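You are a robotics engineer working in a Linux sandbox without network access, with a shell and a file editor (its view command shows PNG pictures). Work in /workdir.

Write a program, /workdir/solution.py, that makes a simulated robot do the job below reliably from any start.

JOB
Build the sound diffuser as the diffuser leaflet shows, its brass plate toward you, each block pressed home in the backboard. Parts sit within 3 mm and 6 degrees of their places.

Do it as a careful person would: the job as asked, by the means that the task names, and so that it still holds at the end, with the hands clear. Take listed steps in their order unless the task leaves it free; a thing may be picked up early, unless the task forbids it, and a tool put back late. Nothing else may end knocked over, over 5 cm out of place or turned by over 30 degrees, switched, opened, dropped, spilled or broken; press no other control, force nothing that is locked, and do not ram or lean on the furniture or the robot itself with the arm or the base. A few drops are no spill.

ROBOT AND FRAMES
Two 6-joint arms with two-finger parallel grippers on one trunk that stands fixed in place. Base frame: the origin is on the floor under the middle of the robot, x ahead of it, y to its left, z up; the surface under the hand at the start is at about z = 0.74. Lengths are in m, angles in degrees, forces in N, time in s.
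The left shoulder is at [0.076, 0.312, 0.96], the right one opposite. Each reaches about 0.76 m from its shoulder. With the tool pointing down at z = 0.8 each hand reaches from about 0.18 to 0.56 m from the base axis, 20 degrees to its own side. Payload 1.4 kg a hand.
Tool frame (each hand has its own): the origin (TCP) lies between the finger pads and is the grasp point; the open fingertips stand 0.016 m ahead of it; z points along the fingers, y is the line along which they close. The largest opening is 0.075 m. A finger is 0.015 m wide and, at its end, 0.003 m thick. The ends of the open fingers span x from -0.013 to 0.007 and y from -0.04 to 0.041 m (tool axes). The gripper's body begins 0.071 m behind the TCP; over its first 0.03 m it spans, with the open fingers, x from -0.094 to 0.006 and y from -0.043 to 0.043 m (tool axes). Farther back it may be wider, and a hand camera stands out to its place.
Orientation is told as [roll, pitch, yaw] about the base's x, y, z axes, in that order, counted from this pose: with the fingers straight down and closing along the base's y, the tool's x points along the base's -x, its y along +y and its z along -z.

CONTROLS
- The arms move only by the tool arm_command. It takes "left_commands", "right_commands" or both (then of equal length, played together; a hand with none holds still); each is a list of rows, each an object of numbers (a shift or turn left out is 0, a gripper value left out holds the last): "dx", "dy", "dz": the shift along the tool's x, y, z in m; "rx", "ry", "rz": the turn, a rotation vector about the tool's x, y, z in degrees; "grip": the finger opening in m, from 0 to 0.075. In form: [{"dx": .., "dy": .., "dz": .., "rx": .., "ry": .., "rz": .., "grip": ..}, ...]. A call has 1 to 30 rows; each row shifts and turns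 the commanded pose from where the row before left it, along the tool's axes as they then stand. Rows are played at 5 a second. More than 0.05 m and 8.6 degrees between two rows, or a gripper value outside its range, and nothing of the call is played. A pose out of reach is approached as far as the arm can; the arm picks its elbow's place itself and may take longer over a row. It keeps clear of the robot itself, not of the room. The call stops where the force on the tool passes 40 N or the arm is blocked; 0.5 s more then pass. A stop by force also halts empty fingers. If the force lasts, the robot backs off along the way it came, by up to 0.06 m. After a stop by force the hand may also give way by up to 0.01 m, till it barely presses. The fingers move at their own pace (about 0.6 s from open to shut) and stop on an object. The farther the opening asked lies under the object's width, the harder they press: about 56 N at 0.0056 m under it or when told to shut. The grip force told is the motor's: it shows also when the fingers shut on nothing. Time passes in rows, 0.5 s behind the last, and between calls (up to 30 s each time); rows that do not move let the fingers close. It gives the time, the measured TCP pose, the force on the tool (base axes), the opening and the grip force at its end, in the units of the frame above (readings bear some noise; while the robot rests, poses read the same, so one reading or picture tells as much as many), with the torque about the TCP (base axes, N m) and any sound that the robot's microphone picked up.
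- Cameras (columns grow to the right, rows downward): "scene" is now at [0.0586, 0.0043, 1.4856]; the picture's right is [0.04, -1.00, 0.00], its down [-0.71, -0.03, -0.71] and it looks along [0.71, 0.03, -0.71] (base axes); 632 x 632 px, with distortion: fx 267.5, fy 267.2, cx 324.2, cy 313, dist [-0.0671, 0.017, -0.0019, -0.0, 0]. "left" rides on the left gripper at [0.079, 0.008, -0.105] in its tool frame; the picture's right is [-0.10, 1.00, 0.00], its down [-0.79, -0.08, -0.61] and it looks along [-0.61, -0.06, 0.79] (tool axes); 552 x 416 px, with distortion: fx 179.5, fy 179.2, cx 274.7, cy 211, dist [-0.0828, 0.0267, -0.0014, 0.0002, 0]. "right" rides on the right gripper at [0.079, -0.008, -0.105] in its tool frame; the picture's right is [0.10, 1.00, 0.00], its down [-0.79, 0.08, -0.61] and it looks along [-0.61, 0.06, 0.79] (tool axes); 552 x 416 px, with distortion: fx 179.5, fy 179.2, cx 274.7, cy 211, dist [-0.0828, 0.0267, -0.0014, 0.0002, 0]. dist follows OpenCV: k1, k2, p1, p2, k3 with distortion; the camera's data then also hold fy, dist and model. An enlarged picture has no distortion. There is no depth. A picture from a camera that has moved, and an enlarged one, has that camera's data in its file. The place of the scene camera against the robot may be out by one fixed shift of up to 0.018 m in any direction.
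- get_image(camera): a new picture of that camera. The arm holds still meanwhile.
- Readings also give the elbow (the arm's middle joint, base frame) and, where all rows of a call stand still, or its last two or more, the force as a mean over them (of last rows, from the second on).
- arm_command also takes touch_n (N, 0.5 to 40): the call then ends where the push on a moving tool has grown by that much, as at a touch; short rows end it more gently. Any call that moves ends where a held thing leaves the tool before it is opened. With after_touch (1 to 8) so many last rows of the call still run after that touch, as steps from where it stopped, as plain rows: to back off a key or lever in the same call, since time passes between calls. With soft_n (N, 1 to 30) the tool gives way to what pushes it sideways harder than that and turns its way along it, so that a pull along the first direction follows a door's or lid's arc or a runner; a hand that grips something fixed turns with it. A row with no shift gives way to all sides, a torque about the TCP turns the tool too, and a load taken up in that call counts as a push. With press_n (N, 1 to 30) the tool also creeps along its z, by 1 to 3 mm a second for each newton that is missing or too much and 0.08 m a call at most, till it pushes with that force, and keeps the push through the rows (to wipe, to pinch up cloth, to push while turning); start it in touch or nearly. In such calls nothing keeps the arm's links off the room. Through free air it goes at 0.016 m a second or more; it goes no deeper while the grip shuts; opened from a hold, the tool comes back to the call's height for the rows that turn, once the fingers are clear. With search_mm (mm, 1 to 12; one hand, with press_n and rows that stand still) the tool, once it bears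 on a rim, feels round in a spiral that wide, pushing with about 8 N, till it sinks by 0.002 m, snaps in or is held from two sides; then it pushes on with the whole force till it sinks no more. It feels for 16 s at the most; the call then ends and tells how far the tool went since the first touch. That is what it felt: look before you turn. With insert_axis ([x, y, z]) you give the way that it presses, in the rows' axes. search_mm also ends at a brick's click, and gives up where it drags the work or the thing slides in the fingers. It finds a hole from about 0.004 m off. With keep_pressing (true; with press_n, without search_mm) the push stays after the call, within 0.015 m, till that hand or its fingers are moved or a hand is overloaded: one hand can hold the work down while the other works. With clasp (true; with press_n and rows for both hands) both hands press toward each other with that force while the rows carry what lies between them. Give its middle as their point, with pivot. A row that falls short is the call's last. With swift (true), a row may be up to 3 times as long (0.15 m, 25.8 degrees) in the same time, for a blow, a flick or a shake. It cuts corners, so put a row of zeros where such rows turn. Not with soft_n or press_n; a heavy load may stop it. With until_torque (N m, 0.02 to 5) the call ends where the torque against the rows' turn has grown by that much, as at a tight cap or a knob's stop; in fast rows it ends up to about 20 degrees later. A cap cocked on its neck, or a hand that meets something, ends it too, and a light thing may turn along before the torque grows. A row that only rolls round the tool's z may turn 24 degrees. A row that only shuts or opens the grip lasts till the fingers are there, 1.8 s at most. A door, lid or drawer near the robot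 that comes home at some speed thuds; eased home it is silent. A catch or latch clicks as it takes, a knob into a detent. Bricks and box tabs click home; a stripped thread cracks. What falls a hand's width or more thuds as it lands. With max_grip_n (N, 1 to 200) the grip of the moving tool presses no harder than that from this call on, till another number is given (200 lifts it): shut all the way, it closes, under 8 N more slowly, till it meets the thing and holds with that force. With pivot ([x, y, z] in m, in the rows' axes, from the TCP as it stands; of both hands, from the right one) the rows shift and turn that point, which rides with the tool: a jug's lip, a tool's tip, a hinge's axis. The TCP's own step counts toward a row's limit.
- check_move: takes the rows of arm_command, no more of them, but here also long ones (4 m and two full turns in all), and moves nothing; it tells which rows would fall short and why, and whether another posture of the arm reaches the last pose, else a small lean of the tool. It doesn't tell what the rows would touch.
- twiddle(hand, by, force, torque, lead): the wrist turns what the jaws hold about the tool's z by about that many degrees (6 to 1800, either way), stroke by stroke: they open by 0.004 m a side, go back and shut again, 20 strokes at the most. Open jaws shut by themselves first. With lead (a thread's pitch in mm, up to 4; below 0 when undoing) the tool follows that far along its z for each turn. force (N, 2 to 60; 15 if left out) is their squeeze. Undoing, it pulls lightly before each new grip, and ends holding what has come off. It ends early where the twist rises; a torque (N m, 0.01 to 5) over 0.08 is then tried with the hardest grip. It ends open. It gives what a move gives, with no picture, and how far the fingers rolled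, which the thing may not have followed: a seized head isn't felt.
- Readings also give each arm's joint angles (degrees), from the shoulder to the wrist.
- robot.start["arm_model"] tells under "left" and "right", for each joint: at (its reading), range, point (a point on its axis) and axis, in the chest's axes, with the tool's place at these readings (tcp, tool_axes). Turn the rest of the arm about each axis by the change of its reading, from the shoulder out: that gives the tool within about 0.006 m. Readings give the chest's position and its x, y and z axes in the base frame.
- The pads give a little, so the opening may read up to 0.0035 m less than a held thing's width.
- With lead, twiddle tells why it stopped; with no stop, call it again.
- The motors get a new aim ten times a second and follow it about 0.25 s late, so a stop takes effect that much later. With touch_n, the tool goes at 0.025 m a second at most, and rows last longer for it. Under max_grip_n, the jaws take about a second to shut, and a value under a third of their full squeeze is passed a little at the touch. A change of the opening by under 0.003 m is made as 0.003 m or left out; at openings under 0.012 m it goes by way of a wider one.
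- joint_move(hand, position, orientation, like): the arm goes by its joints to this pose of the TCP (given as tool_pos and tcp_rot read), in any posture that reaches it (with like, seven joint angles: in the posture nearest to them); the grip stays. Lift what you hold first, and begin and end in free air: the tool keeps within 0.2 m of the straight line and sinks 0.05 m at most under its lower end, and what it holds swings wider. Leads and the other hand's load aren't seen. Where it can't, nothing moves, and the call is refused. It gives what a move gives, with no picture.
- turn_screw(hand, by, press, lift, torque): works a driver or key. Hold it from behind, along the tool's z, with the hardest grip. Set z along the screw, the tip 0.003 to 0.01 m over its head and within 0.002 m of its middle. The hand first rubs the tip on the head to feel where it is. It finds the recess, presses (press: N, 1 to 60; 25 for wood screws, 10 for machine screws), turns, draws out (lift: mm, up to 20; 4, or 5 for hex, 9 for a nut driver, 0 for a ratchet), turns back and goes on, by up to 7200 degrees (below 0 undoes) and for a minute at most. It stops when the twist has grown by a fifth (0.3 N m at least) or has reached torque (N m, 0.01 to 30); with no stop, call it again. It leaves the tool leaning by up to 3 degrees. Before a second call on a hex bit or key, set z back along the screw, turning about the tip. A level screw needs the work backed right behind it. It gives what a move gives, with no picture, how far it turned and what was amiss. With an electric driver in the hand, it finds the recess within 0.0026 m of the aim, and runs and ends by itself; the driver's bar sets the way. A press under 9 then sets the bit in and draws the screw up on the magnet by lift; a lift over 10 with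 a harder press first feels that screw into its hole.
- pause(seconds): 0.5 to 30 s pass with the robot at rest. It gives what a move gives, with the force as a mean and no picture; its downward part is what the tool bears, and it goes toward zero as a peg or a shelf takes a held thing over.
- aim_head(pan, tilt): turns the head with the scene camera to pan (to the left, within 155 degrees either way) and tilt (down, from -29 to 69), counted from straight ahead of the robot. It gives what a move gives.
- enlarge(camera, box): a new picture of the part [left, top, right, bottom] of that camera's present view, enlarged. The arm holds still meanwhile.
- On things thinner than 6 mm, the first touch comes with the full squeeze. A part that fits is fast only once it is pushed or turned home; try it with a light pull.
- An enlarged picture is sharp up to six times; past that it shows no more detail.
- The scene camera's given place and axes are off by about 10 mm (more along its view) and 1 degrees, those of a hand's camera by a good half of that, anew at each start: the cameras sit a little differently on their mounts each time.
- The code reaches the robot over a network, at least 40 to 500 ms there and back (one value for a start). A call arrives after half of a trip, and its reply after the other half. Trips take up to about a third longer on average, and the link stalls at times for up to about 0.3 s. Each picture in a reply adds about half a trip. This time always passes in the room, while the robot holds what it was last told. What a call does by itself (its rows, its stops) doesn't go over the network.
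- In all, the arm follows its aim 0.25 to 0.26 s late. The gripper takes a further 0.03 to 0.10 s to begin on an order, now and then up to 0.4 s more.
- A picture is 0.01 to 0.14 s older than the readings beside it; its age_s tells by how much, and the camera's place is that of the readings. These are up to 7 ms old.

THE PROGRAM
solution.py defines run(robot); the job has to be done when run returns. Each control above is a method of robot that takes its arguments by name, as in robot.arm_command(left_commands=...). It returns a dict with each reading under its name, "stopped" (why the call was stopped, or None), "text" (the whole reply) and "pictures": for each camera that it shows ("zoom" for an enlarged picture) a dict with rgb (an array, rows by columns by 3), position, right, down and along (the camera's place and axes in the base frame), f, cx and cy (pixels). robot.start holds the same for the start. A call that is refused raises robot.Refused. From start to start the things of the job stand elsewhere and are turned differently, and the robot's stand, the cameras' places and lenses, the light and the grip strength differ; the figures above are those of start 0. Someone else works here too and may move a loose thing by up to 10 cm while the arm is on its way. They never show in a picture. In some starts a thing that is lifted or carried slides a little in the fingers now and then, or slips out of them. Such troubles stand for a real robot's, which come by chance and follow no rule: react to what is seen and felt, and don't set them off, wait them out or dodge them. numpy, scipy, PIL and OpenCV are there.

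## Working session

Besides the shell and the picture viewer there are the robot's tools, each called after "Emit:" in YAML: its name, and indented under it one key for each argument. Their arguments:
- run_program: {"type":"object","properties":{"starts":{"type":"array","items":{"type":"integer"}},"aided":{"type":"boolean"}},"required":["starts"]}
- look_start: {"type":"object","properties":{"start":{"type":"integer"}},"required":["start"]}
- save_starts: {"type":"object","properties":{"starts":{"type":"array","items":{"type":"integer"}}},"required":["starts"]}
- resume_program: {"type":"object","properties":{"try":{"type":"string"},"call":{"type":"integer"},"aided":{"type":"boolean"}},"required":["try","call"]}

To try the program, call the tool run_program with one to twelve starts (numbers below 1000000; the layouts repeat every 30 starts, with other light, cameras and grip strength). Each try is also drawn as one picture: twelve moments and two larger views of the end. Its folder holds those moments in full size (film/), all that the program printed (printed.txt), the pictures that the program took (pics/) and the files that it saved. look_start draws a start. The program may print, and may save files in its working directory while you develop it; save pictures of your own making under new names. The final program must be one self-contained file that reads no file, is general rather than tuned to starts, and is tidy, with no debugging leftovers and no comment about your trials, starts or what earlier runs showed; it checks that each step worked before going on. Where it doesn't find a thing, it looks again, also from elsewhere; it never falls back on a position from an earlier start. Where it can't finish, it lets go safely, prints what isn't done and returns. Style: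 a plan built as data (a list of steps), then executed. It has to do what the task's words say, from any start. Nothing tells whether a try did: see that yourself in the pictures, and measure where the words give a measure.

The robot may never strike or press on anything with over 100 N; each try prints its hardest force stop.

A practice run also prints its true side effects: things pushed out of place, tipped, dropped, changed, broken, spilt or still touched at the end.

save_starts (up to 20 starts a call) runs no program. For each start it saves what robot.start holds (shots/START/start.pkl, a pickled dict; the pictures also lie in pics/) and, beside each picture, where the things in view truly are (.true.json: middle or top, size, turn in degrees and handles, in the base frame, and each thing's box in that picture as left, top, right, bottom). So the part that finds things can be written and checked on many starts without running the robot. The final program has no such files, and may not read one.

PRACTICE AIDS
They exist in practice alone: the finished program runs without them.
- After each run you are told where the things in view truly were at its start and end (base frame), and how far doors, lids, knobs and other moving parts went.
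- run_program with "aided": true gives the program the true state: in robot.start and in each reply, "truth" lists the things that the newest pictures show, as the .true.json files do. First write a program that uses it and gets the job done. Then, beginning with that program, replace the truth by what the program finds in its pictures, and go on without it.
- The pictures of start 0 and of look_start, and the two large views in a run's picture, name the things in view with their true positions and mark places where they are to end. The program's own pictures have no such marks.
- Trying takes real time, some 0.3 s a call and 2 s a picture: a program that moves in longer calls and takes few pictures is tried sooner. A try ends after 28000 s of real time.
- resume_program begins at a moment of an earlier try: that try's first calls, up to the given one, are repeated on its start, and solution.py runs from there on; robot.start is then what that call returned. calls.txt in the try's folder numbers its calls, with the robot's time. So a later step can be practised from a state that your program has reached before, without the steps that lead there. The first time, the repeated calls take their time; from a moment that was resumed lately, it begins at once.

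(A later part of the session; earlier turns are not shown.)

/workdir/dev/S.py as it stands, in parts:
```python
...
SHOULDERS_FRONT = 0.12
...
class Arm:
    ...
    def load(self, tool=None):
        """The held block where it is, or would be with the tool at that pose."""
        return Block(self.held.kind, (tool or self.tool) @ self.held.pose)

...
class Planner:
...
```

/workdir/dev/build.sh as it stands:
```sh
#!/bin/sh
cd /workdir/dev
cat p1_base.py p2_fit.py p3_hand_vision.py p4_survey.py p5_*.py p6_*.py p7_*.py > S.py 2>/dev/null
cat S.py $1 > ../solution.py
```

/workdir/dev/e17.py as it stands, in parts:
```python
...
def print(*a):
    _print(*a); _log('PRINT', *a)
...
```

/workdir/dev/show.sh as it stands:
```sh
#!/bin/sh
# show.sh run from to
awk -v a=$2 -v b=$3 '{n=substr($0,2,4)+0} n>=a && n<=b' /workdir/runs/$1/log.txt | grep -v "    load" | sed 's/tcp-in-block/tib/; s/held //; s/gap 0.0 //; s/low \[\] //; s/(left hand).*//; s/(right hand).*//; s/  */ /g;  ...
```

Emit:
run_program:
  starts: [0,4,13,18]
  aided: true

```text
start 0: the program ran to its end; ended at 405 s after 256 calls; force stops 0; side effects: none; picture: runs/035_start0/film.png
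truly, at the start (base frame, m): short block middle [0.45, 0.22, 0.768], turned -93.0 degrees; tall block middle [0.61, -0.29, 0.793], turned -93.0 degrees; medium block middle [0.53, -0.215, 0.781], turned -91.0 degrees; tall block middle [0.51, 0.295, 0.793], turned -90.0 degrees; short block middle [0.45, -0.215, 0.768], turned -89.0 degrees; medium block middle [0.45, 0.145, 0.781], turned -83.0 degrees; extra tall block middle [0.53, 0.22, 0.806], turned -86.0 degrees; short block middle [0.53, 0.145, 0.768], turned -88.0 degrees; extra tall block middle [0.51, -0.365, 0.806], turned -83.0 degrees; tall block middle [0.45, -0.29, 0.793], turned -94.0 degrees; short block middle [0.61, 0.145, 0.768], turned -95.0 degrees; extra tall block middle [0.61, 0.22, 0.806], turned -88.0 degrees; medium block middle [0.61, -0.215, 0.781], turned -96.0 degrees; tall block middle [0.53, -0.29, 0.793], turned -97.0 degrees; reel deck zero button middle [0.258, 0.625, 0.894], slid to -0.0 (shut 0.0, open 0.002); reel deck stop button middle [0.216, 0.625, 0.894], slid to -0.0 (shut 0.0, open 0.002)
truly, at the end (base frame, m): short block middle [0.45, 0.22, 0.768], turned -93.0 degrees; tall block middle [0.61, -0.29, 0.793], turned -93.0 degrees; medium block middle [0.478, -0.035, 0.791], turned -90.0 degrees; tall block middle [0.51, 0.295, 0.793], turned -90.0 degrees; short block middle [0.478, -0.119, 0.779], turned -90.0 degrees; medium block middle [0.45, 0.145, 0.781], turned -83.0 degrees; extra tall block middle [0.53, 0.22, 0.806], turned -86.0 degrees; short block middle [0.52, -0.077, 0.779], turned -90.0 degrees; extra tall block middle [0.51, -0.365, 0.806], turned -83.0 degrees; tall block middle [0.45, -0.29, 0.793], turned -94.0 degrees; short block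 middle [0.562, 0.007, 0.779], turned -90.0 degrees; extra tall block middle [0.562, -0.035, 0.816], turned 90.0 degrees; medium block middle [0.61, -0.215, 0.781], turned -96.0 degrees; tall block middle [0.53, -0.29, 0.793], turned -97.0 degrees; reel deck zero button middle [0.258, 0.625, 0.894], slid to -0.0 (shut 0.0, open 0.002); reel deck stop button middle [0.216, 0.625, 0.894], slid to -0.0 (shut 0.0, open 0.002)
truly, parts that move: reel deck zero button slides from 0 (shut) to 2 (open) mm: -0 at the start, -0 to -0 on the way, -0 at the end; reel deck stop button slides from 0 (shut) to 2 (open) mm: -0 at the start, -0 to -0 on the way, -0 at the end
The diffuser is built.

start 4: the program ran to its end; ended at 483 s after 267 calls; force stops 0; side effects: none; picture: runs/035_start4/film.png
truly, at the start (base frame, m): short block middle [0.45, 0.22, 0.768], turned -93.0 degrees; tall block middle [0.61, -0.29, 0.793], turned -93.0 degrees; medium block middle [0.53, -0.215, 0.781], turned -91.0 degrees; tall block middle [0.51, 0.295, 0.793], turned -90.0 degrees; short block middle [0.45, -0.215, 0.768], turned -89.0 degrees; medium block middle [0.45, 0.145, 0.781], turned -83.0 degrees; extra tall block middle [0.53, 0.22, 0.806], turned -86.0 degrees; short block middle [0.53, 0.145, 0.768], turned -88.0 degrees; extra tall block middle [0.51, -0.365, 0.806], turned -83.0 degrees; tall block middle [0.45, -0.29, 0.793], turned -94.0 degrees; short block middle [0.61, 0.145, 0.768], turned -95.0 degrees; extra tall block middle [0.61, 0.22, 0.806], turned -88.0 degrees; medium block middle [0.61, -0.215, 0.781], turned -96.0 degrees; tall block middle [0.53, -0.29, 0.793], turned -97.0 degrees; reel deck zero button middle [0.258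, 0.625, 0.894], slid to -0.0 (shut 0.0, open 0.002); reel deck stop button middle [0.216, 0.625, 0.894], slid to -0.0 (shut 0.0, open 0.002)
truly, at the end (base frame, m): short block middle [0.562, 0.007, 0.779], turned -90.0 degrees; tall block middle [0.61, -0.29, 0.793], turned -93.0 degrees; medium block middle [0.478, -0.035, 0.791], turned -90.0 degrees; tall block middle [0.51, 0.295, 0.793], turned -90.0 degrees; short block middle [0.52, -0.077, 0.779], turned -90.0 degrees; medium block middle [0.45, 0.145, 0.781], turned -83.0 degrees; extra tall block middle [0.53, 0.22, 0.806], turned -86.0 degrees; short block middle [0.478, -0.119, 0.779], turned -90.0 degrees; extra tall block middle [0.562, -0.035, 0.816], turned -90.0 degrees; tall block middle [0.45, -0.29, 0.793], turned -94.0 degrees; short block middle [0.61, 0.145, 0.768], turned -95.0 degrees; extra tall block middle [0.363, -0.034, 0.796], turned 148.0 degrees; medium block middle [0.61, -0.215, 0.781], turned -96.0 degrees; tall block middle [0.53, -0.29, 0.793], turned -97.0 degrees; reel deck zero button middle [0.258, 0.625, 0.894], slid to -0.0 (shut 0.0, open 0.002); reel deck stop button middle [0.216, 0.625, 0.894], slid to -0.0 (shut 0.0, open 0.002)
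truly, parts that move: reel deck zero button slides from 0 (shut) to 2 (open) mm: -0 at the start, -0 to -0 on the way, -0 at the end; reel deck stop button slides from 0 (shut) to 2 (open) mm: -0 at the start, -0 to -0 on the way, -0 at the end
Seat the medium block of row 3, column 3: the fingers did not get hold of the medium block
The diffuser is built.

start 13: the program ran to its end; ended at 386 s after 225 calls; force stops 0; side effects: none; picture: runs/035_start13/film.png
truly, at the start (base frame, m): short block middle [0.45, 0.22, 0.768], turned -93.0 degrees; tall block middle [0.61, -0.29, 0.793], turned -93.0 degrees; medium block middle [0.53, -0.215, 0.781], turned -91.0 degrees; tall block middle [0.51, 0.295, 0.793], turned -90.0 degrees; short block middle [0.45, -0.215, 0.768], turned -89.0 degrees; medium block middle [0.45, 0.145, 0.781], turned -83.0 degrees; extra tall block middle [0.53, 0.22, 0.806], turned -86.0 degrees; short block middle [0.53, 0.145, 0.768], turned -88.0 degrees; extra tall block middle [0.51, -0.365, 0.806], turned -83.0 degrees; tall block middle [0.45, -0.29, 0.793], turned -94.0 degrees; short block middle [0.61, 0.145, 0.768], turned -95.0 degrees; extra tall block middle [0.61, 0.22, 0.806], turned -88.0 degrees; medium block middle [0.61, -0.215, 0.781], turned -96.0 degrees; tall block middle [0.53, -0.29, 0.793], turned -97.0 degrees; reel deck zero button middle [0.258, 0.625, 0.894], slid to -0.0 (shut 0.0, open 0.002); reel deck stop button middle [0.216, 0.625, 0.894], slid to -0.0 (shut 0.0, open 0.002)
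truly, at the end (base frame, m): short block middle [0.45, 0.22, 0.768], turned -93.0 degrees; tall block middle [0.61, -0.29, 0.793], turned -93.0 degrees; medium block middle [0.477, -0.035, 0.791], turned 0.0 degrees; tall block middle [0.51, 0.295, 0.793], turned -90.0 degrees; short block middle [0.519, -0.077, 0.779], turned -90.0 degrees; medium block middle [0.45, 0.145, 0.781], turned -83.0 degrees; extra tall block middle [0.53, 0.22, 0.806], turned -86.0 degrees; short block middle [0.477, -0.119, 0.779], turned 0.0 degrees; extra tall block middle [0.51, -0.365, 0.806], turned -83.0 degrees; tall block middle [0.45, -0.29, 0.793], turned -94.0 degrees; short block middle [0.561, 0.007, 0.779], turned -90.0 degrees; extra tall block middle [0.561, -0.035, 0.816], turned 0.0 degrees; medium block middle [0.61, -0.215, 0.781], turned -96.0 degrees; tall block middle [0.53, -0.29, 0.793], turned -97.0 degrees; reel deck zero button middle [0.258, 0.625, 0.894], slid to -0.0 (shut 0.0, open 0.002); reel deck stop button middle [0.216, 0.625, 0.894], slid to -0.0 (shut 0.0, open 0.002)
truly, parts that move: reel deck zero button slides from 0 (shut) to 2 (open) mm: -0 at the start, -0 to -0 on the way, -0 at the end; reel deck stop button slides from 0 (shut) to 2 (open) mm: -0 at the start, -0 to -0 on the way, -0 at the end
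throw: the short block is not where it was
The diffuser is built.

start 18: the program ran to its end; ended at 587 s after 304 calls; force stops 0; side effects: none; picture: runs/035_start18/film.png
truly, at the start (base frame, m): short block middle [0.45, 0.22, 0.768], turned -93.0 degrees; tall block middle [0.61, -0.29, 0.793], turned -93.0 degrees; medium block middle [0.53, -0.215, 0.781], turned -91.0 degrees; tall block middle [0.51, 0.295, 0.793], turned -90.0 degrees; short block middle [0.45, -0.215, 0.768], turned -89.0 degrees; medium block middle [0.45, 0.145, 0.781], turned -83.0 degrees; extra tall block middle [0.53, 0.22, 0.806], turned -86.0 degrees; short block middle [0.53, 0.145, 0.768], turned -88.0 degrees; extra tall block middle [0.51, -0.365, 0.806], turned -83.0 degrees; tall block middle [0.45, -0.29, 0.793], turned -94.0 degrees; short block middle [0.61, 0.145, 0.768], turned -95.0 degrees; extra tall block middle [0.61, 0.22, 0.806], turned -88.0 degrees; medium block middle [0.61, -0.215, 0.781], turned -96.0 degrees; tall block middle [0.53, -0.29, 0.793], turned -97.0 degrees; diffuser backboard middle [0.52, -0.035, 0.761], turned -90.0 degrees; diffuser tray middle [0.56, -0.035, 0.751], turned -90.0 degrees
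truly, at the end (base frame, m): short block middle [0.562, 0.007, 0.779], turned -89.0 degrees; tall block middle [0.61, -0.29, 0.793], turned -93.0 degrees; medium block middle [0.478, -0.035, 0.791], turned -90.0 degrees; tall block middle [0.51, 0.295, 0.793], turned -90.0 degrees; short block middle [0.52, -0.077, 0.779], turned -90.0 degrees; medium block middle [0.45, 0.145, 0.781], turned -83.0 degrees; extra tall block middle [0.562, -0.035, 0.816], turned 179.0 degrees; short block middle [0.231, -0.305, 0.758], turned -158.0 degrees; extra tall block middle [0.51, -0.365, 0.806], turned -83.0 degrees; tall block middle [0.45, -0.29, 0.793], turned -94.0 degrees; short block middle [0.478, -0.119, 0.779], turned -90.0 degrees; extra tall block middle [0.61, 0.22, 0.806], turned -88.0 degrees; medium block middle [0.61, -0.215, 0.781], turned -96.0 degrees; tall block middle [0.53, -0.29, 0.793], turned -97.0 degrees; reel deck zero button middle [0.258, 0.625, 0.894], slid to -0.0 (shut 0.0, open 0.002); reel deck stop button middle [0.216, 0.625, 0.894], slid to -0.0 (shut 0.0, open 0.002)
truly, parts that move: reel deck stop button slides from 0 (shut) to 2 (open) mm: -0 at the start, -0 to -0 on the way, -0 at the end; reel deck zero button slides from 0 (shut) to 2 (open) mm: -0 at the start, -0 to -0 on the way, -0 at the end
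throw: the short block has slipped out of the right hand
Seat the short block of row 3, column 5: the fingers did not get hold of the short block
Seat the medium block of row 3, column 3: the medium block has slipped out of the right hand
The diffuser is built.
```

```bash
cd /workdir; for s in 18 4; do echo == $s; grep -v "  look\|  move\|  push\|  grip\|^.\{14\}pick\|lower$\|press$\|search_by\|snap" runs/035_start$s/log.txt | sed -E 's/(survey [0-9.]+s).*lacking/\1 lacking/' | cut -c1-230 | tail -n +5; done
```

```text
== 18
[  17   29.7] choose ('short', (0, 1)) 0.2s left ('s', 519, 139, 762, 3) yaw 3 slant 35 z [0.57, 0.03, -0.82] tib [-5.  0. 23.] open 0.052 cost 3.1 near None
[  25   47.5] INJECT drop at [237.3 418.  810.2]
[  26   48.7] regroup
[  28   50.9] ODD short block [0.271, 0.42, 0.76] yaw -91.0 tilt 90
[  30   50.9]  find_loose 3.3s [('s', 'FALLEN', [263, 417, 760], [1.0, -0.04, 0.0])]
[  30   50.9] survey 3.6s lacking {}
[  32   57.5]  find_loose 1.2s [('s', 'FALLEN', [262, 412, 760], [1.0, -0.02, 0.0])]
[  32   57.5] examine 1.4s ('s', 'FALLEN', [263, 417, 760], [1.0, -0.04, 0.0])  -> [('s', 'FALLEN', [262, 412, 760], [1.0, -0.02, 0.0])] 
[  32   57.5] choose ('short', (0, 1)) 1.4s left ('s', 'FALLEN', [262, 412, 760], [1.0, -0.02, 0.0]) yaw -1 slant 35 z [-0.57, 0.01, -0.82] tib [-5.7  0.  16.5] open 0.055999999999999994 cost 4.3 near 0.0
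[  38   69.9] put_down
[  38   69.9] place_for 0.2s ('s', 350, 20, 752, 0) yaw 0 slant 46 z [0.71, -0.0, -0.7] cost 3.0
[  44   83.1] put at ('s', 350, 20, 752, 0)
[  47   87.2] ODD short block [0.362, 0.026, 0.758] yaw -91.0 tilt 0
[  47   87.2]  find_loose 1.4s [('s', 352, 18, 752, 0)]
[  47   87.2] examine 1.6s ('s', 350, 20, 752, 0)  -> [('s', 352, 18, 752, 0)] 
[  47   87.2] choose ('short', (0, 1)) 0.2s left ('s', 438, 213, 762, -2) yaw -2 slant 30 z [0.5, -0.02, -0.87] tib [-5.  0. 23.] open 0.052 cost 2.0 near None
[  63  115.2] choose ('short', (1, 3)) 0.2s right ('s', 442, -223, 762, 1) yaw 1 slant 20 z [0.34, 0.0, -0.94] tib [-5.  0. 23.] open 0.052 cost 1.8 near None
[  71  130.6] INJECT regroup with block
[  71  130.6] regroup
[  74  135.8] survey 0.3s lacking {}
[  83  152.1] choose ('short', (2, 4)) 0.2s right ('s', 352, 18, 752, 0) yaw -0 slant 20 z [0.34, -0.0, -0.94] tib [-5.  0. 23.] open 0.052 cost 0.8 near None
[  92  168.4] PRINT throw: the short block has slipped out of the right hand
[  92  168.4] regroup
[  95  172.8] ODD short block [0.231, -0.305, 0.758] yaw -158.0 tilt 0
[  97  172.8]  find_loose 3.8s []
[  99  172.8]  find_loose 3.6s [('s', 223, -318, 752, 23)]
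[  99  172.8] survey 7.8s lacking {}
[ 101  185.7]  find_loose 1.4s [('s', 225, -316, 752, 23)]
[ 101  185.7] examine 1.6s ('s', 223, -318, 752, 23)  -> [('s', 225, -316, 752, 23)] 
[ 101  185.7] choose ('short', (2, 4)) 0.1s left ('s', 600, 139, 762, -5) yaw -5 slant 35 z [0.57, -0.05, -0.82] tib [-5.  0. 23.] open 0.052 cost 6.3 near None
[ 110  207.4] INJECT drop at [232.1 200.8 810.1]
[ 111  208.6] regroup
[ 113  211.6] ODD short block [0.263, 0.207, 0.76] yaw -102.0 tilt 90
[ 115  211.6]  find_loose 3.3s [('s', 'FALLEN', [257, 200, 760], [0.98, -0.22, -0.0])]
[ 115  211.6] survey 3.6s lacking {}
[ 117  219.0]  find_loose 1.3s [('s', 'FALLEN', [258, 197, 760], [0.98, -0.21, -0.0])]
[ 117  219.0] examine 1.5s ('s', 'FALLEN', [257, 200, 760], [0.98, -0.22, -0.0])  -> [('s', 'FALLEN', [258, 197, 760], [0.98, -0.21, -0.0])] 
[ 117  219.0] choose ('short', (2, 4)) 1.3s left ('s', 'FALLEN', [258, 197, 760], [0.98, -0.21, -0.0]) yaw -12 slant 35 z [-0.56, 0.12, -0.82] tib [-5.7  0.  16.5] open 0.055999999999999994 cost 4.4 near -0.13
[ 125  233.8] PRINT Seat the short block of row 3, column 5: the fingers did not get hold of the short block
[ 125  233.8] regroup
[ 130  238.4]  find_loose 3.8s [('s', 'FALLEN', [257, 200, 760], [0.98, -0.22, -0.0])]
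[ 130  238.4] survey 4.1s lacking {}
[ 132  246.2]  find_loose 1.3s [('s', 'FALLEN', [258, 197, 760], [0.98, -0.21, -0.0])]
[ 132  246.2] examine 1.5s ('s', 'FALLEN', [257, 200, 760], [0.98, -0.22, -0.0])  -> [('s', 'FALLEN', [258, 197, 760], [0.98, -0.21, -0.0])] 
[ 132  246.2] choose ('short', (2, 4)) 1.5s left ('s', 'FALLEN', [258, 197, 760], [0.98, -0.21, -0.0]) yaw -12 slant 15 z [-0.25, 0.05, -0.97] tib [-6.8  0.  14.3] open 0.055999999999999994 cost 7.5 near -0.13
[ 138  258.5] put_down
[ 138  258.5] place_for 0.1s ('s', 350, -100, 752, 0) yaw -0 slant 57 z [0.84, 0.0, -0.55] cost 6.6
[ 144  270.8] put at ('s', 350, -100, 752, 0)
[ 148  280.5] ODD short block [0.36, -0.094, 0.758] yaw -91.0 tilt 0
[ 148  280.5]  find_loose 1.3s [('s', 351, -102, 752, -1)]
[ 148  280.5] examine 1.5s ('s', 350, -100, 752, 0)  -> [('s', 351, -102, 752, -1)] 
[ 148  280.5] choose ('short', (2, 4)) 0.2s right ('s', 351, -102, 752, -1) yaw -1 slant 20 z [0.34, -0.0, -0.94] tib [-5.  0. 23.] open 0.052 cost 0.8 near None
[ 166  307.4] choose ('medium', (2, 2)) 0.3s right ('m', 522, -222, 762, 0) yaw -0 slant 20 z [0.34, -0.0, -0.94] tib [-5.  0. 40.] open 0.052 cost -1.0 near None
[ 175  323.1] INJECT drop at [235.9 -99.9 827.1]
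[ 176  324.4] regroup
[ 179  328.9] ODD medium block [0.252, -0.118, 0.771] yaw -47.0 tilt 0
[ 181  328.9]  find_loose 3.3s [('m', 244, -129, 752, 44)]
[ 181  328.9] survey 3.6s lacking {}
[ 183  336.6]  find_loose 1.1s [('m', 244, -127, 752, 44)]
[ 183  336.6] examine 1.3s ('m', 244, -129, 752, 44)  -> [('m', 244, -127, 752, 44)] 
[ 183  336.6] choose ('medium', (2, 2)) 0.3s right ('m', 244, -127, 752, 44) yaw 44 slant 20 z [0.25, 0.24, -0.94] tib [-5.  0. 48.] open 0.052 cost 7.2 near None
[ 191  349.6]    !! arm_command [] stopped in row 7: the held thing left the tool; the commande
[ 191  349.6] PRINT Seat the medium block of row 3, column 3: the medium block has slipped out of the right hand
[ 191  349.6] regroup
[ 194  354.6] ODD medium block [0.381, -0.041, 0.76] yaw -39.0 tilt 90
[ 196  354.6]  find_loose 3.1s [('m', 'FALLEN', [375, -44, 760], [0.61, 0.79, 0.0])]
[ 196  354.6] survey 3.4s lacking {}
[ 198  362.8]  find_loose 1.2s [('m', 'FALLEN', [375, -44, 760], [0.62, 0.79, 0.0])]
[ 198  362.8] examine 1.4s ('m', 'FALLEN', [375, -44, 760], [0.61, 0.79, 0.0])  -> [('m', 'FALLEN', [375, -44, 760], [0.62, 0.79, 0.0])] 
[ 198  362.8] choose ('medium', (2, 2)) 2.9s left ('m', 'FALLEN', [375, -44, 760], [0.62, 0.79, 0.0]) yaw 52 slant 5 z [-0.05, -0.07, -1.0] tib [-7.   0.  13.1] open 0.055999999999999994 cost 10.1 near -0.04
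[ 205  381.8] put_down
[ 205  381.8] place_for 11.8s ('m', 'FALLEN', [346, 440, 760], [1.0, 0.0, 0.0]) yaw -0 slant 5 z [-0.09, -0.0, -1.0] cost 7.8
[ 211  406.5] put at ('m', 'FALLEN', [346, 440, 760], [1.0, 0.0, 0.0])
[ 214  409.5] ODD medium block [0.358, 0.446, 0.76] yaw -90.0 tilt 90
[ 214  409.5]  find_loose 1.0s [('m', 'FALLEN', [350, 441, 760], [1.0, 0.0, 0.0])]
[ 214  409.5] examine 1.2s ('m', 'FALLEN', [346, 440, 760], [1.0, 0.0, 0.0])  -> [('m', 'FALLEN', [350, 441, 760], [1.0, 0.0, 0.0])] 
[ 214  409.5] choose ('medium', (2, 2)) 3.0s left ('m', 'FALLEN', [350, 441, 760], [1.0, 0.0, 0.0]) yaw 0 slant 35 z [-0.57, -0.0, -0.82] tib [-5.7  0.  29. ] open 0.055999999999999994 cost 4.6 near -0.04
[ 220  422.3] put_down
[ 220  422.3] place_for 0.2s ('m', 350, -40, 752, 0) yaw 0 slant 49 z [0.75, 0.0, -0.66] cost 3.2
[ 226  436.4] put at ('m', 350, -40, 752, 0)
[ 229  440.7] ODD medium block [0.362, -0.033, 0.771] yaw -91.0 tilt 0
[ 229  440.7]  find_loose 1.3s [('m', 352, -40, 752, 0)]
[ 229  440.7] examine 1.5s ('m', 350, -40, 752, 0)  -> [('m', 352, -40, 752, 0)] 
[ 229  440.7] choose ('medium', (2, 2)) 0.3s right ('m', 352, -40, 752, 0) yaw -0 slant 20 z [0.34, -0.0, -0.94] tib [-5.  0. 40.] open 0.052 cost -1.0 near None
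[ 248  473.3] choose ('extra tall', (0, 2)) 0.3s left ('e', 518, 214, 762, 3) yaw 3 slant 40 z [0.64, 0.04, -0.77] tib [-5.  0. 90.] open 0.052 cost 3.9 near None
[ 258  495.7] INJECT drop at [228.9 436.2 835.8]
[ 259  496.9] regroup
[ 261  499.9] ODD extra tall block [0.27, 0.478, 0.76] yaw -133.0 tilt 90
[ 263  499.9]  find_loose 4.0s []
[ 265  499.9]  find_loose 3.7s [('e', 'FALLEN', [261, 473, 760], [0.91, -0.41, -0.0])]
[ 265  499.9] survey 8.1s lacking {}
[ 267  512.0]  find_loose 1.0s [('e', 'FALLEN', [263, 471, 760], [0.91, -0.41, -0.0])]
[ 267  512.0] examine 1.0s ('e', 'FALLEN', [261, 473, 760], [0.91, -0.41, -0.0])  -> [('e', 'FALLEN', [263, 471, 760], [0.91, -0.41, -0.0])] 
[ 267  512.0] choose ('extra tall', (0, 2)) 3.3s left ('e', 'FALLEN', [263, 471, 760], [0.91, -0.41, -0.0]) yaw -24 slant 35 z [-0.52, 0.23, -0.82] tib [-5.7  0.  91.5] open 0.055999999999999994 cost 5.0 near -0.04
[ 273  526.1] put_down
[ 273  526.1] place_for 0.2s ('e', 350, -40, 752, 0) yaw -0 slant 51 z [0.78, -0.0, -0.63] cost 3.6
[ 280  543.0] put at ('e', 350, -40, 752, 0)
[ 284  552.3] ODD extra tall block [0.36, -0.033, 0.796] yaw 179.0 tilt 0
[ 284  552.3]  find_loose 1.3s [('e', 350, -41, 752, -1)]
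[ 284  552.3] examine 1.5s ('e', 350, -40, 752, 0)  -> [('e', 350, -41, 752, -1)] 
[ 284  552.3] choose ('extra tall', (0, 2)) 0.3s right ('e', 350, -41, 752, -1) yaw -1 slant 35 z [0.57, -0.01, -0.82] tib [-5.  0. 90.] open 0.052 cost 1.7 near None
[ 304  586.4] PRINT The diffuser is built.
== 4
[  17   28.5] choose ('short', (0, 1)) 0.2s left ('s', 528, 148, 762, 3) yaw 3 slant 35 z [0.57, 0.03, -0.82] tib [-5.  0. 23.] open 0.052 cost 3.1 near None
[  25   45.2] INJECT drop at [245.7 351.7 805.7]
[  26   46.3] regroup
[  28   49.3] ODD short block [0.293, 0.314, 0.758] yaw -125.0 tilt 180
[  30   49.3]  find_loose 3.3s [('s', 'FALLEN', [288, 315, 752], [0.0, -0.0, -1.0])]
[  30   49.3] survey 3.5s lacking {}
[  32   55.8]  find_loose 1.1s [('s', 'FALLEN', [287, 311, 752], [0.0, -0.0, -1.0])]
[  32   55.8] examine 1.3s ('s', 'FALLEN', [288, 315, 752], [0.0, -0.0, -1.0])  -> [('s', 'FALLEN', [287, 311, 752], [0.0, -0.0, -1.0])] 
[  32   55.8] choose ('short', (0, 1)) 1.9s left ('s', 'FALLEN', [287, 311, 752], [0.0, -0.0, -1.0]) yaw -33 slant 35 z [-0.48, 0.31, -0.82] tib [-7.5  0.   1.9] open 0.055999999999999994 cost 15.5 near 0.01
[  38   68.9] put_down
[  38   68.9] place_for 5.1s ('s', 'FALLEN', [353, 446, 760], [1.0, 0.0, 0.0]) yaw -0 slant 46 z [0.72, -0.0, -0.7] cost 10.2
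[  44   84.2] put at ('s', 'FALLEN', [353, 446, 760], [1.0, 0.0, 0.0])
[  46   86.5] ODD short block [0.359, 0.444, 0.76] yaw -92.0 tilt 90
[  46   86.5]  find_loose 1.1s [('s', 'FALLEN', [355, 444, 760], [1.0, -0.01, 0.0])]
[  46   86.5] examine 1.4s ('s', 'FALLEN', [353, 446, 760], [1.0, 0.0, 0.0])  -> [('s', 'FALLEN', [355, 444, 760], [1.0, -0.01, 0.0])] 
[  46   86.5] choose ('short', (0, 1)) 1.3s left ('s', 'FALLEN', [355, 444, 760], [1.0, -0.01, 0.0]) yaw -1 slant 35 z [-0.57, 0.01, -0.82] tib [-5.7  0.  16.5] open 0.055999999999999994 cost 4.3 near 0.01
[  52   98.0] put_down
[  52   98.0] place_for 0.2s ('s', 360, 26, 752, 0) yaw 0 slant 46 z [0.71, 0.0, -0.7] cost 3.0
[  58  110.0] put at ('s', 360, 26, 752, 0)
[  60  112.0] ODD short block [0.364, 0.027, 0.758] yaw -91.0 tilt 0
[  60  112.0]  find_loose 1.3s [('s', 363, 27, 752, 0)]
[  60  112.0] examine 1.5s ('s', 360, 26, 752, 0)  -> [('s', 363, 27, 752, 0)] 
[  60  112.0] choose ('short', (0, 1)) 0.2s left ('s', 446, 221, 762, -2) yaw -2 slant 35 z [0.57, -0.02, -0.82] tib [-5.  0. 23.] open 0.052 cost 2.1 near None
[  76  138.2] choose ('short', (1, 3)) 0.2s right ('s', 454, -215, 762, 1) yaw 1 slant 30 z [0.5, 0.0, -0.87] tib [-5.  0. 23.] open 0.052 cost 1.8 near None
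[  84  152.7] INJECT regroup with block
[  84  152.7] regroup
[  87  158.5] survey 0.3s lacking {}
[  96  175.1] choose ('short', (2, 4)) 0.1s right ('s', 363, 27, 752, 0) yaw -0 slant 20 z [0.34, -0.0, -0.94] tib [-5.  0. 23.] open 0.052 cost 0.8 near None
[ 106  190.2] INJECT drop at [229.1 -92.2 810.5]
[ 107  191.3] regroup
[ 109  194.7] ODD short block [0.25, -0.098, 0.76] yaw -103.0 tilt 90
[ 111  194.7]  find_loose 3.4s [('s', 'FALLEN', [258, -103, 760], [0.98, -0.21, -0.0])]
[ 111  194.7] survey 3.7s lacking {}
[ 113  203.6]  find_loose 1.0s [('s', 'FALLEN', [258, -101, 760], [0.98, -0.21, -0.0])]
[ 113  203.6] examine 1.1s ('s', 'FALLEN', [258, -103, 760], [0.98, -0.21, -0.0])  -> [('s', 'FALLEN', [258, -101, 760], [0.98, -0.21, -0.0])] 
[ 113  203.6] choose ('short', (2, 4)) 1.4s right ('s', 'FALLEN', [258, -101, 760], [0.98, -0.21, -0.0]) yaw -12 slant 35 z [-0.56, 0.12, -0.82] tib [-5.7  0.  16.5] open 0.055999999999999994 cost 4.4 near -0.12
[ 120  220.5] put_down
[ 120  220.5] place_for 0.1s ('s', 361, -94, 752, 0) yaw 0 slant 46 z [0.72, -0.0, -0.69] cost 3.2
[ 126  230.6] put at ('s', 361, -94, 752, 0)
[ 129  234.3] ODD short block [0.362, -0.093, 0.758] yaw -92.0 tilt 0
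[ 129  234.3]  find_loose 1.3s [('s', 364, -94, 752, -1)]
[ 129  234.3] examine 1.6s ('s', 361, -94, 752, 0)  -> [('s', 364, -94, 752, -1)] 
[ 129  234.3] choose ('short', (2, 4)) 0.1s right ('s', 364, -94, 752, -1) yaw -1 slant 20 z [0.34, -0.0, -0.94] tib [-5.  0. 23.] open 0.052 cost 0.8 near None
[ 147  259.8] choose ('medium', (2, 2)) 0.3s right ('m', 534, -214, 762, 0) yaw 0 slant 20 z [0.34, 0.0, -0.94] tib [-5.  0. 40.] open 0.052 cost -1.0 near None
[ 156  274.2] INJECT drop at [ 247.7 -250.3  824. ]
[ 157  275.4] regroup
[ 159  278.0] ODD medium block [0.288, -0.259, 0.76] yaw -97.0 tilt 90
[ 161  278.0]  find_loose 3.5s [('m', 'FALLEN', [298, -264, 760], [0.99, -0.11, 0.0])]
[ 161  278.0] survey 3.8s lacking {}
[ 163  285.0]  find_loose 1.3s [('m', 'FALLEN', [299, -262, 760], [0.99, -0.11, 0.0])]
[ 163  285.0] examine 1.5s ('m', 'FALLEN', [298, -264, 760], [0.99, -0.11, 0.0])  -> [('m', 'FALLEN', [299, -262, 760], [0.99, -0.11, 0.0])] 
[ 163  285.0] choose ('medium', (2, 2)) 2.9s right ('m', 'FALLEN', [299, -262, 760], [0.99, -0.11, 0.0]) yaw -6 slant 25 z [-0.42, 0.05, -0.91] tib [-6.3 -0.  15.5] open 0.055999999999999994 cost 6.9 near -0.03
[ 171  300.8] PRINT Seat the medium block of row 3, column 3: the fingers did not get hold of the medium block
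[ 171  300.8] regroup
[ 176  304.7]  find_loose 3.2s [('m', 'FALLEN', [298, -264, 760], [0.99, -0.11, 0.0])]
[ 176  304.7] survey 3.5s lacking {}
[ 178  311.3]  find_loose 1.3s [('m', 'FALLEN', [299, -262, 760], [0.99, -0.11, 0.0])]
[ 178  311.3] examine 1.5s ('m', 'FALLEN', [298, -264, 760], [0.99, -0.11, 0.0])  -> [('m', 'FALLEN', [299, -262, 760], [0.99, -0.11, 0.0])] 
[ 178  311.3] choose ('medium', (2, 2)) 3.1s right ('m', 'FALLEN', [299, -262, 760], [0.99, -0.11, 0.0]) yaw -6 slant 15 z [-0.26, 0.03, -0.97] tib [-6.8  0.  39.3] open 0.055999999999999994 cost 8.4 near -0.03
[ 184  324.7] put_down
[ 184  324.7] place_for 0.1s ('m', 360, -34, 752, 0) yaw -0 slant 62 z [0.88, -0.0, -0.47] cost 7.5
[ 190  334.8] put at ('m', 360, -34, 752, 0)
[ 192  337.4] ODD medium block [0.362, -0.037, 0.771] yaw -90.0 tilt 0
[ 192  337.4]  find_loose 1.2s [('m', 363, -37, 752, 1)]
[ 192  337.4] examine 1.4s ('m', 360, -34, 752, 0)  -> [('m', 363, -37, 752, 1)] 
[ 192  337.4] choose ('medium', (2, 2)) 0.3s right ('m', 363, -37, 752, 1) yaw 1 slant 20 z [0.34, 0.0, -0.94] tib [-5.  0. 40.] open 0.052 cost -1.0 near None
[ 210  363.5] choose ('extra tall', (0, 2)) 0.3s left ('e', 607, 224, 762, 2) yaw 2 slant 40 z [0.64, 0.02, -0.77] tib [-5.  0. 90.] open 0.052 cost 4.2 near None
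[ 220  386.3] INJECT drop at [245.4 420.2 835.6]
[ 221  387.5] regroup
[ 223  390.7] ODD extra tall block [0.278, 0.467, 0.76] yaw 63.0 tilt 90
[ 225  390.7]  find_loose 3.8s []
[ 227  390.7]  find_loose 3.5s [('e', 'FALLEN', [275, 466, 760], [0.7, -0.71, -0.0])]
[ 227  390.7] survey 7.6s lacking {}
[ 229  401.8]  find_loose 1.1s [('e', 'FALLEN', [274, 462, 760], [0.71, -0.71, -0.0])]
[ 229  401.8] examine 1.3s ('e', 'FALLEN', [275, 466, 760], [0.7, -0.71, -0.0])  -> [('e', 'FALLEN', [274, 462, 760], [0.71, -0.71, -0.0])] 
[ 229  401.8] choose ('extra tall', (0, 2)) 3.3s left ('e', 'FALLEN', [274, 462, 760], [0.71, -0.71, -0.0]) yaw -45 slant 35 z [-0.41, 0.41, -0.82] tib [-5.7  0.  91.5] open 0.055999999999999994 cost 5.4 near -0.03
[ 235  416.4] put_down
[ 235  416.4] place_for 0.2s ('e', 360, -34, 752, -30) yaw -30 slant 55 z [0.71, -0.41, -0.57] cost 3.8
[ 239  428.4] ODD extra tall block [0.357, -0.031, 0.815] yaw 148.0 tilt 2
[ 242  433.6] put at ('e', 360, -34, 752, -30)
[ 246  442.4] ODD extra tall block [0.363, -0.034, 0.796] yaw 148.0 tilt 0
[ 246  442.4]  find_loose 1.3s [('e', 364, -34, 752, -30)]
[ 246  442.4] examine 1.5s ('e', 360, -34, 752, -30)  -> [('e', 364, -34, 752, -30)] 
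[ 246  442.4] choose ('extra tall', (0, 2)) 0.3s right ('e', 516, -365, 762, 8) yaw 8 slant 35 z [0.57, 0.08, -0.82] tib [-5.  0. 90.] open 0.052 cost 1.9 near None
[ 267  483.2] PRINT The diffuser is built.
```

```bash
cd /workdir; dev/show.sh 035_start18 117 125 250; dev/show.sh 035_start4 163 171 250; dev/show.sh 035_start18 83 92 250
```

```text
[117 219.0] look left 0.2s sup 0.83 n 188 err [15.2 -12.1 -0.9] [-0.2 -0. 0.2] low [('extra tall block', 9, 0.41)] 
[117 219.0] find_loose 1.3s [('s', 'FALLEN', [258, 197, 760], [0.98, -0.21, -0.0])]
[117 219.0] examine 1.5s ('s', 'FALLEN', [257, 200, 760], [0.98, -0.22, -0.0]) -> [('s', 'FALLEN', [258, 197, 760], [0.98, -0.21, -0.0])] 
[117 219.0] choose ('short', (2, 4)) 1.3s left ('s', 'FALLEN', [258, 197, 760], [0.98, -0.21, -0.0]) yaw -12 slant 35 z [-0.56, 0.12, -0.82] tib [-5.7 0. 16.5] open 0.055999999999999994 cost 4.4 near -0.13
[117 219.0] pick
[118 224.8] move left 2 to [261.9 196.3 897. ] miss [-0.9 -0.4 -0.4] F [-2.1 -0.4 0.4] gap 0.0561 
[119 224.8] look left 0.2s sup 0.89 n 22 err [16.8 -13.8 -3.1] [0.1 -1. -0.3] 
[120 227.4] move left 1 to [261.9 196.4 805.4] miss [0.2 -0.7 0.4] F [-0.2 -1. -0.1] gap 0.0561 
[121 227.4] look left 0.2s sup 0.89 n 31 err [16.9 -14.2 -3.1] [0.2 -0.9 -0.7] 
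[122 229.8] move left 1 to [261.9 196.4 766.4] miss [6.2 -1.8 4.1] F [-1. -0.8 1.3] gap 0.0561 
[123 231.2] move left 1 to [261.9 196.4 765.4] miss [7.3 -2.2 3.3] F [-0.4 -0.5 0.8] gap 0.0561 
[124 232.6] move left 1 to [261.9 196.4 765.4] miss [7. -3.5 3.5] F [0.2 -0.9 1. ] gap 0.0561 
[125 233.8] move left 1 to [261.9 196.4 765.4] miss [7.3 -2.3 3.4] F [-0.5 0.6 1.3] gap 0.0561 
[125 233.8] PRINT Seat the short block of row 3, column 5: the fingers did not get hold of the short block
[125 233.8] regroup
[163 285.0] look right 0.2s sup 0.90 n 195 err [6.6 -4.3 1.7] [0.5 -0.3 0.2] 
[163 285.0] find_loose 1.3s [('m', 'FALLEN', [299, -262, 760], [0.99, -0.11, 0.0])]
[163 285.0] examine 1.5s ('m', 'FALLEN', [298, -264, 760], [0.99, -0.11, 0.0]) -> [('m', 'FALLEN', [299, -262, 760], [0.99, -0.11, 0.0])] 
[163 285.0] choose ('medium', (2, 2)) 2.9s right ('m', 'FALLEN', [299, -262, 760], [0.99, -0.11, 0.0]) yaw -6 slant 25 z [-0.42, 0.05, -0.91] tib [-6.3 -0. 15.5] open 0.055999999999999994 cost 6.9 near -0.03
[163 285.0] pick
[164 291.9] move right 2 to [289.6 -260.5 897. ] miss [-0.6 0.9 1.1] F [-2.7 0.6 -0.2] gap 0.0563 
[165 291.9] look right 0.2s sup 0.82 n 82 err [9.6 -1.9 4.7] [-0.2 -0.6 0.2] 
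[166 294.7] move right 1 to [289.7 -260.7 805.4] miss [1.9 0.7 2.4] F [-0.9 0.9 1.1] gap 0.0563 
[167 294.7] look right 0.2s sup 0.80 n 49 err [8.6 -3.6 2.1] [-0.3 -2. -0.3] 
[168 297.0] move right 1 to [289.7 -260.7 767. ] miss [7.8 1.6 1.2] F [-2.1 -0.4 1. ] gap 0.0563 
[169 298.5] move right 1 to [289.7 -260.7 766. ] miss [7.7 0.2 2. ] F [-0.3 0.4 1.2] gap 0.0563 
[170 299.6] move right 1 to [289.7 -260.7 766. ] miss [7.4 1.4 2. ] F [-1.2 -0.1 0.1] gap 0.0563 
[171 300.8] move right 1 to [289.7 -260.7 766. ] miss [7.8 0.3 1.9] F [0.2 -0.2 1.2] gap 0.0563 
[171 300.8] PRINT Seat the medium block of row 3, column 3: the fingers did not get hold of the medium block
[171 300.8] regroup
[83 152.1] grip 0.052 0.0522 0.0 F [-0.1 0. 0.3]
[83 152.1] choose ('short', (2, 4)) 0.2s right ('s', 352, 18, 752, 0) yaw -0 slant 20 z [0.34, -0.0, -0.94] tib [-5. 0. 23.] open 0.052 cost 0.8 near None
[83 152.1] pick
[84 153.4] move right 1 to [505.7 -83.8 829.1] miss [3.5 1.5 -1.4] F [0.4 -1. -0.3] gap 0.0522 
[85 156.0] move right 4 to [347.1 18. 897. ] miss [-2.2 1.2 -3.1] F [2.1 2.2 0.3] gap 0.0522 
[86 156.0] look right 0.2s sup 0.91 n 371 err [-9.2 -6.6 -1.7] [-0.3 0.1 0.1] 
[87 158.9] move right 1 to [347.6 18.5 802.7] miss [-1. 0.3 0.5] F [-0.4 0.6 0.6] gap 0.0522 
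[88 158.9] look right 0.2s sup 0.91 n 275 err [-9.4 -7. 0.2] [-0.3 0.1 0.1] 
[89 161.1] move right 1 to [347.8 18.6 776. ] miss [-0. 2.5 2.1] F [0.4 1. 0.8] gap 0.0522 
[90 162.8] grip 0.0 0.0393 50.8 F [-1.7 0.2 3.5]
[91 164.0] move right 1 to [348.3 21.3 792. ] miss [1.4 1.1 -3.2] F [0.3 -0.5 -0.9] gap 0.0393 off [-113.3 -18.7 -9.2] rot [-0.1 0.2 -1.1] tib [-4.5 -0. 26. ]
[92 168.4] PRINT throw: the short block has slipped out of the right hand
[92 168.4] regroup
```

```bash
cd /workdir; python3 - <<'E'
import pickle, numpy as np
np.set_printoptions(suppress=True, precision=2, linewidth=200)
for run, a, b in (('035_start18',118,125),('035_start4',164,171),('035_start18',32,38),('035_start4',113,120)):
    print(run)
    for m in pickle.load(open(f'runs/{run}/moves.pkl','rb')):
        if a<=m['n']<=b: print(m['n'], 'after', np.degrees(m['after']), 'aim-after', np.degrees(m['aimed']-m['after']), 'moved', np.degrees(m['after']-m['before']), m['miss']*1e3)
E
grep -n "^12[2-5]\b\|^ *12[2-5] " runs/035_start18/calls.txt | cut -c1-300; python3 -c "
import pickle; s=pickle.load(open('/workdir/shots/0/start.pkl','rb')); print(s['arm_model']['left']['range'])"
```

```text
035_start18
118 after [21.41 30.56 99.9  76.83 84.8   7.12] aim-after [-0.29  1.08 -1.01  1.36 -0.45 -0.46] moved [ -4.33  45.46 -31.72  29.9   -9.2  -17.87] [-0.86 -0.4  -0.35]
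120 after [ 21.29  42.22 105.28  60.66  84.5    7.21] aim-after [-0.61  1.03  0.17 -0.73 -0.75  0.55] moved [ -0.14  11.83   5.19 -16.47  -0.37   0.31] [ 0.18 -0.67  0.39]
122 after [ 20.76  47.32 105.2   54.19  84.24   7.2 ] aim-after [-0.35  2.07 -0.21 -0.82 -0.73  0.36] moved [-0.39  5.3  -0.35 -6.21 -0.15 -0.06] [ 6.23 -1.82  4.11]
123 after [ 20.65  47.38 105.27  53.64  84.1    7.22] aim-after [-0.25  2.18  0.43  0.06 -0.6   0.2 ] moved [-0.11  0.06  0.07 -0.55 -0.14  0.01] [ 7.29 -2.2   3.34]
124 after [ 20.98  47.49 105.09  53.81  84.07   7.24] aim-after [ 0.07  2.07  0.59  1.3  -0.34  0.1 ] moved [ 0.33  0.11 -0.18  0.17 -0.03  0.02] [ 6.99 -3.49  3.47]
125 after [ 20.69  47.48 105.14  53.77  84.11   7.16] aim-after [-0.29  2.08  0.55  1.33 -0.24  0.14] moved [-0.29 -0.01  0.05 -0.03  0.04 -0.08] [ 7.33 -2.29  3.38]
035_start4
164 after [  4.95  25.62 101.63  76.92  85.4   14.53] aim-after [-0.52  0.87 -0.63  0.81 -0.52  0.43] moved [ -3.94  33.2  -25.26  26.94  -6.62   0.89] [-0.59  0.92  1.08]
166 after [  4.25  36.41 109.67  57.85  85.35  13.91] aim-after [-0.41  1.34  0.37 -0.92 -0.26 -0.36] moved [ -0.72  10.79   7.95 -19.18  -0.05  -0.65] [1.89 0.68 2.39]
168 after [  4.71  43.49 108.06  52.69  85.35  13.94] aim-after [ 0.17  1.43 -0.08 -0.26 -0.15 -0.23] moved [ 0.4   7.12 -1.74 -4.87 -0.03  0.  ] [7.76 1.55 1.19]
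169 after [  4.38  43.47 108.16  52.61  85.36  13.91] aim-after [-0.16  1.61  0.61  1.57 -0.1  -0.12] moved [-0.33 -0.02  0.1  -0.08  0.01 -0.03] [7.67 0.16 1.99]
170 after [  4.7   43.46 108.18  52.59  85.35  13.92] aim-after [ 0.18  1.62  0.59  1.58 -0.05 -0.08] moved [ 0.32 -0.01  0.02 -0.01 -0.01  0.01] [7.36 1.45 1.99]
171 after [  4.4   43.5  108.13  52.6   85.35  13.92] aim-after [-0.17  1.58  0.64  1.57 -0.03 -0.05] moved [-0.3   0.04 -0.05  0.01  0.   -0.  ] [7.77 0.26 1.89]
035_start18
33 after [-20.06  32.13  97.63  76.   101.64 -18.01] aim-after [ 0.4   0.87 -0.88  1.2   1.    0.63] moved [ 12.68  41.63 -30.28  29.85  18.18  15.1 ] [-0.51 -0.94 -0.86]
35 after [-20.19  43.19 102.35  60.76 101.93 -18.13] aim-after [ 0.38  0.79  0.53 -0.97  0.91  0.51] moved [ -0.16  11.22   4.61 -15.48   0.15  -0.16] [0.95 0.27 0.13]
37 after [-20.28  48.57 103.35  53.77 102.16 -18.05] aim-after [ 0.31  0.75  0.55 -1.1   0.89  0.66] moved [-0.08  5.58  0.81 -6.73  0.16  0.17] [ 0.93 -0.08  0.36]
035_start4
114 after [-27.67 -17.64 114.79  54.84  79.4  -23.45] aim-after [-0.32  0.68 -1.5   1.   -0.87 -0.95] moved [-94.35 -55.6   46.75  -8.91 -20.67 -91.35] [-1.37  0.05 -2.29]
115 after [27.65 35.45 91.7  80.86 69.11 38.66] aim-after [ 0.33  0.94 -0.76  0.69 -0.91  0.81] moved [ 53.52  51.4  -22.92  22.53 -11.19  57.09] [-0.95 -1.93  0.73]
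117 after [28.03 45.8  97.59 64.75 68.48 38.33] aim-after [ 0.19  1.33  0.34 -1.1  -0.8  -0.62] moved [  0.35  10.41   5.76 -16.05  -0.51  -0.45] [0.41 0.15 2.53]
119 after [28.15 50.98 98.23 57.55 68.33 38.3 ] aim-after [ 0.29  1.13  0.79 -1.11 -0.75 -0.34] moved [ 0.06  5.16  0.57 -6.89 -0.12 -0.03] [3.29 1.32 2.16]
122:122 229.8 s arm_command
123:123 231.2 s arm_command
124:124 232.6 s arm_command
125:125 233.8 s arm_command
[[-148.0, 173.0], [-88.0, 118.0], [0.0, 0.0], [2.0, 175.0], [-88.0, 88.0], [2.0, 178.0], [-118.0, 118.0]]
```

```bash
cd /workdir/dev; ./build.sh tail.py; mkdir -p v035; cp p*.py v035/
```

```text
(no output)
```

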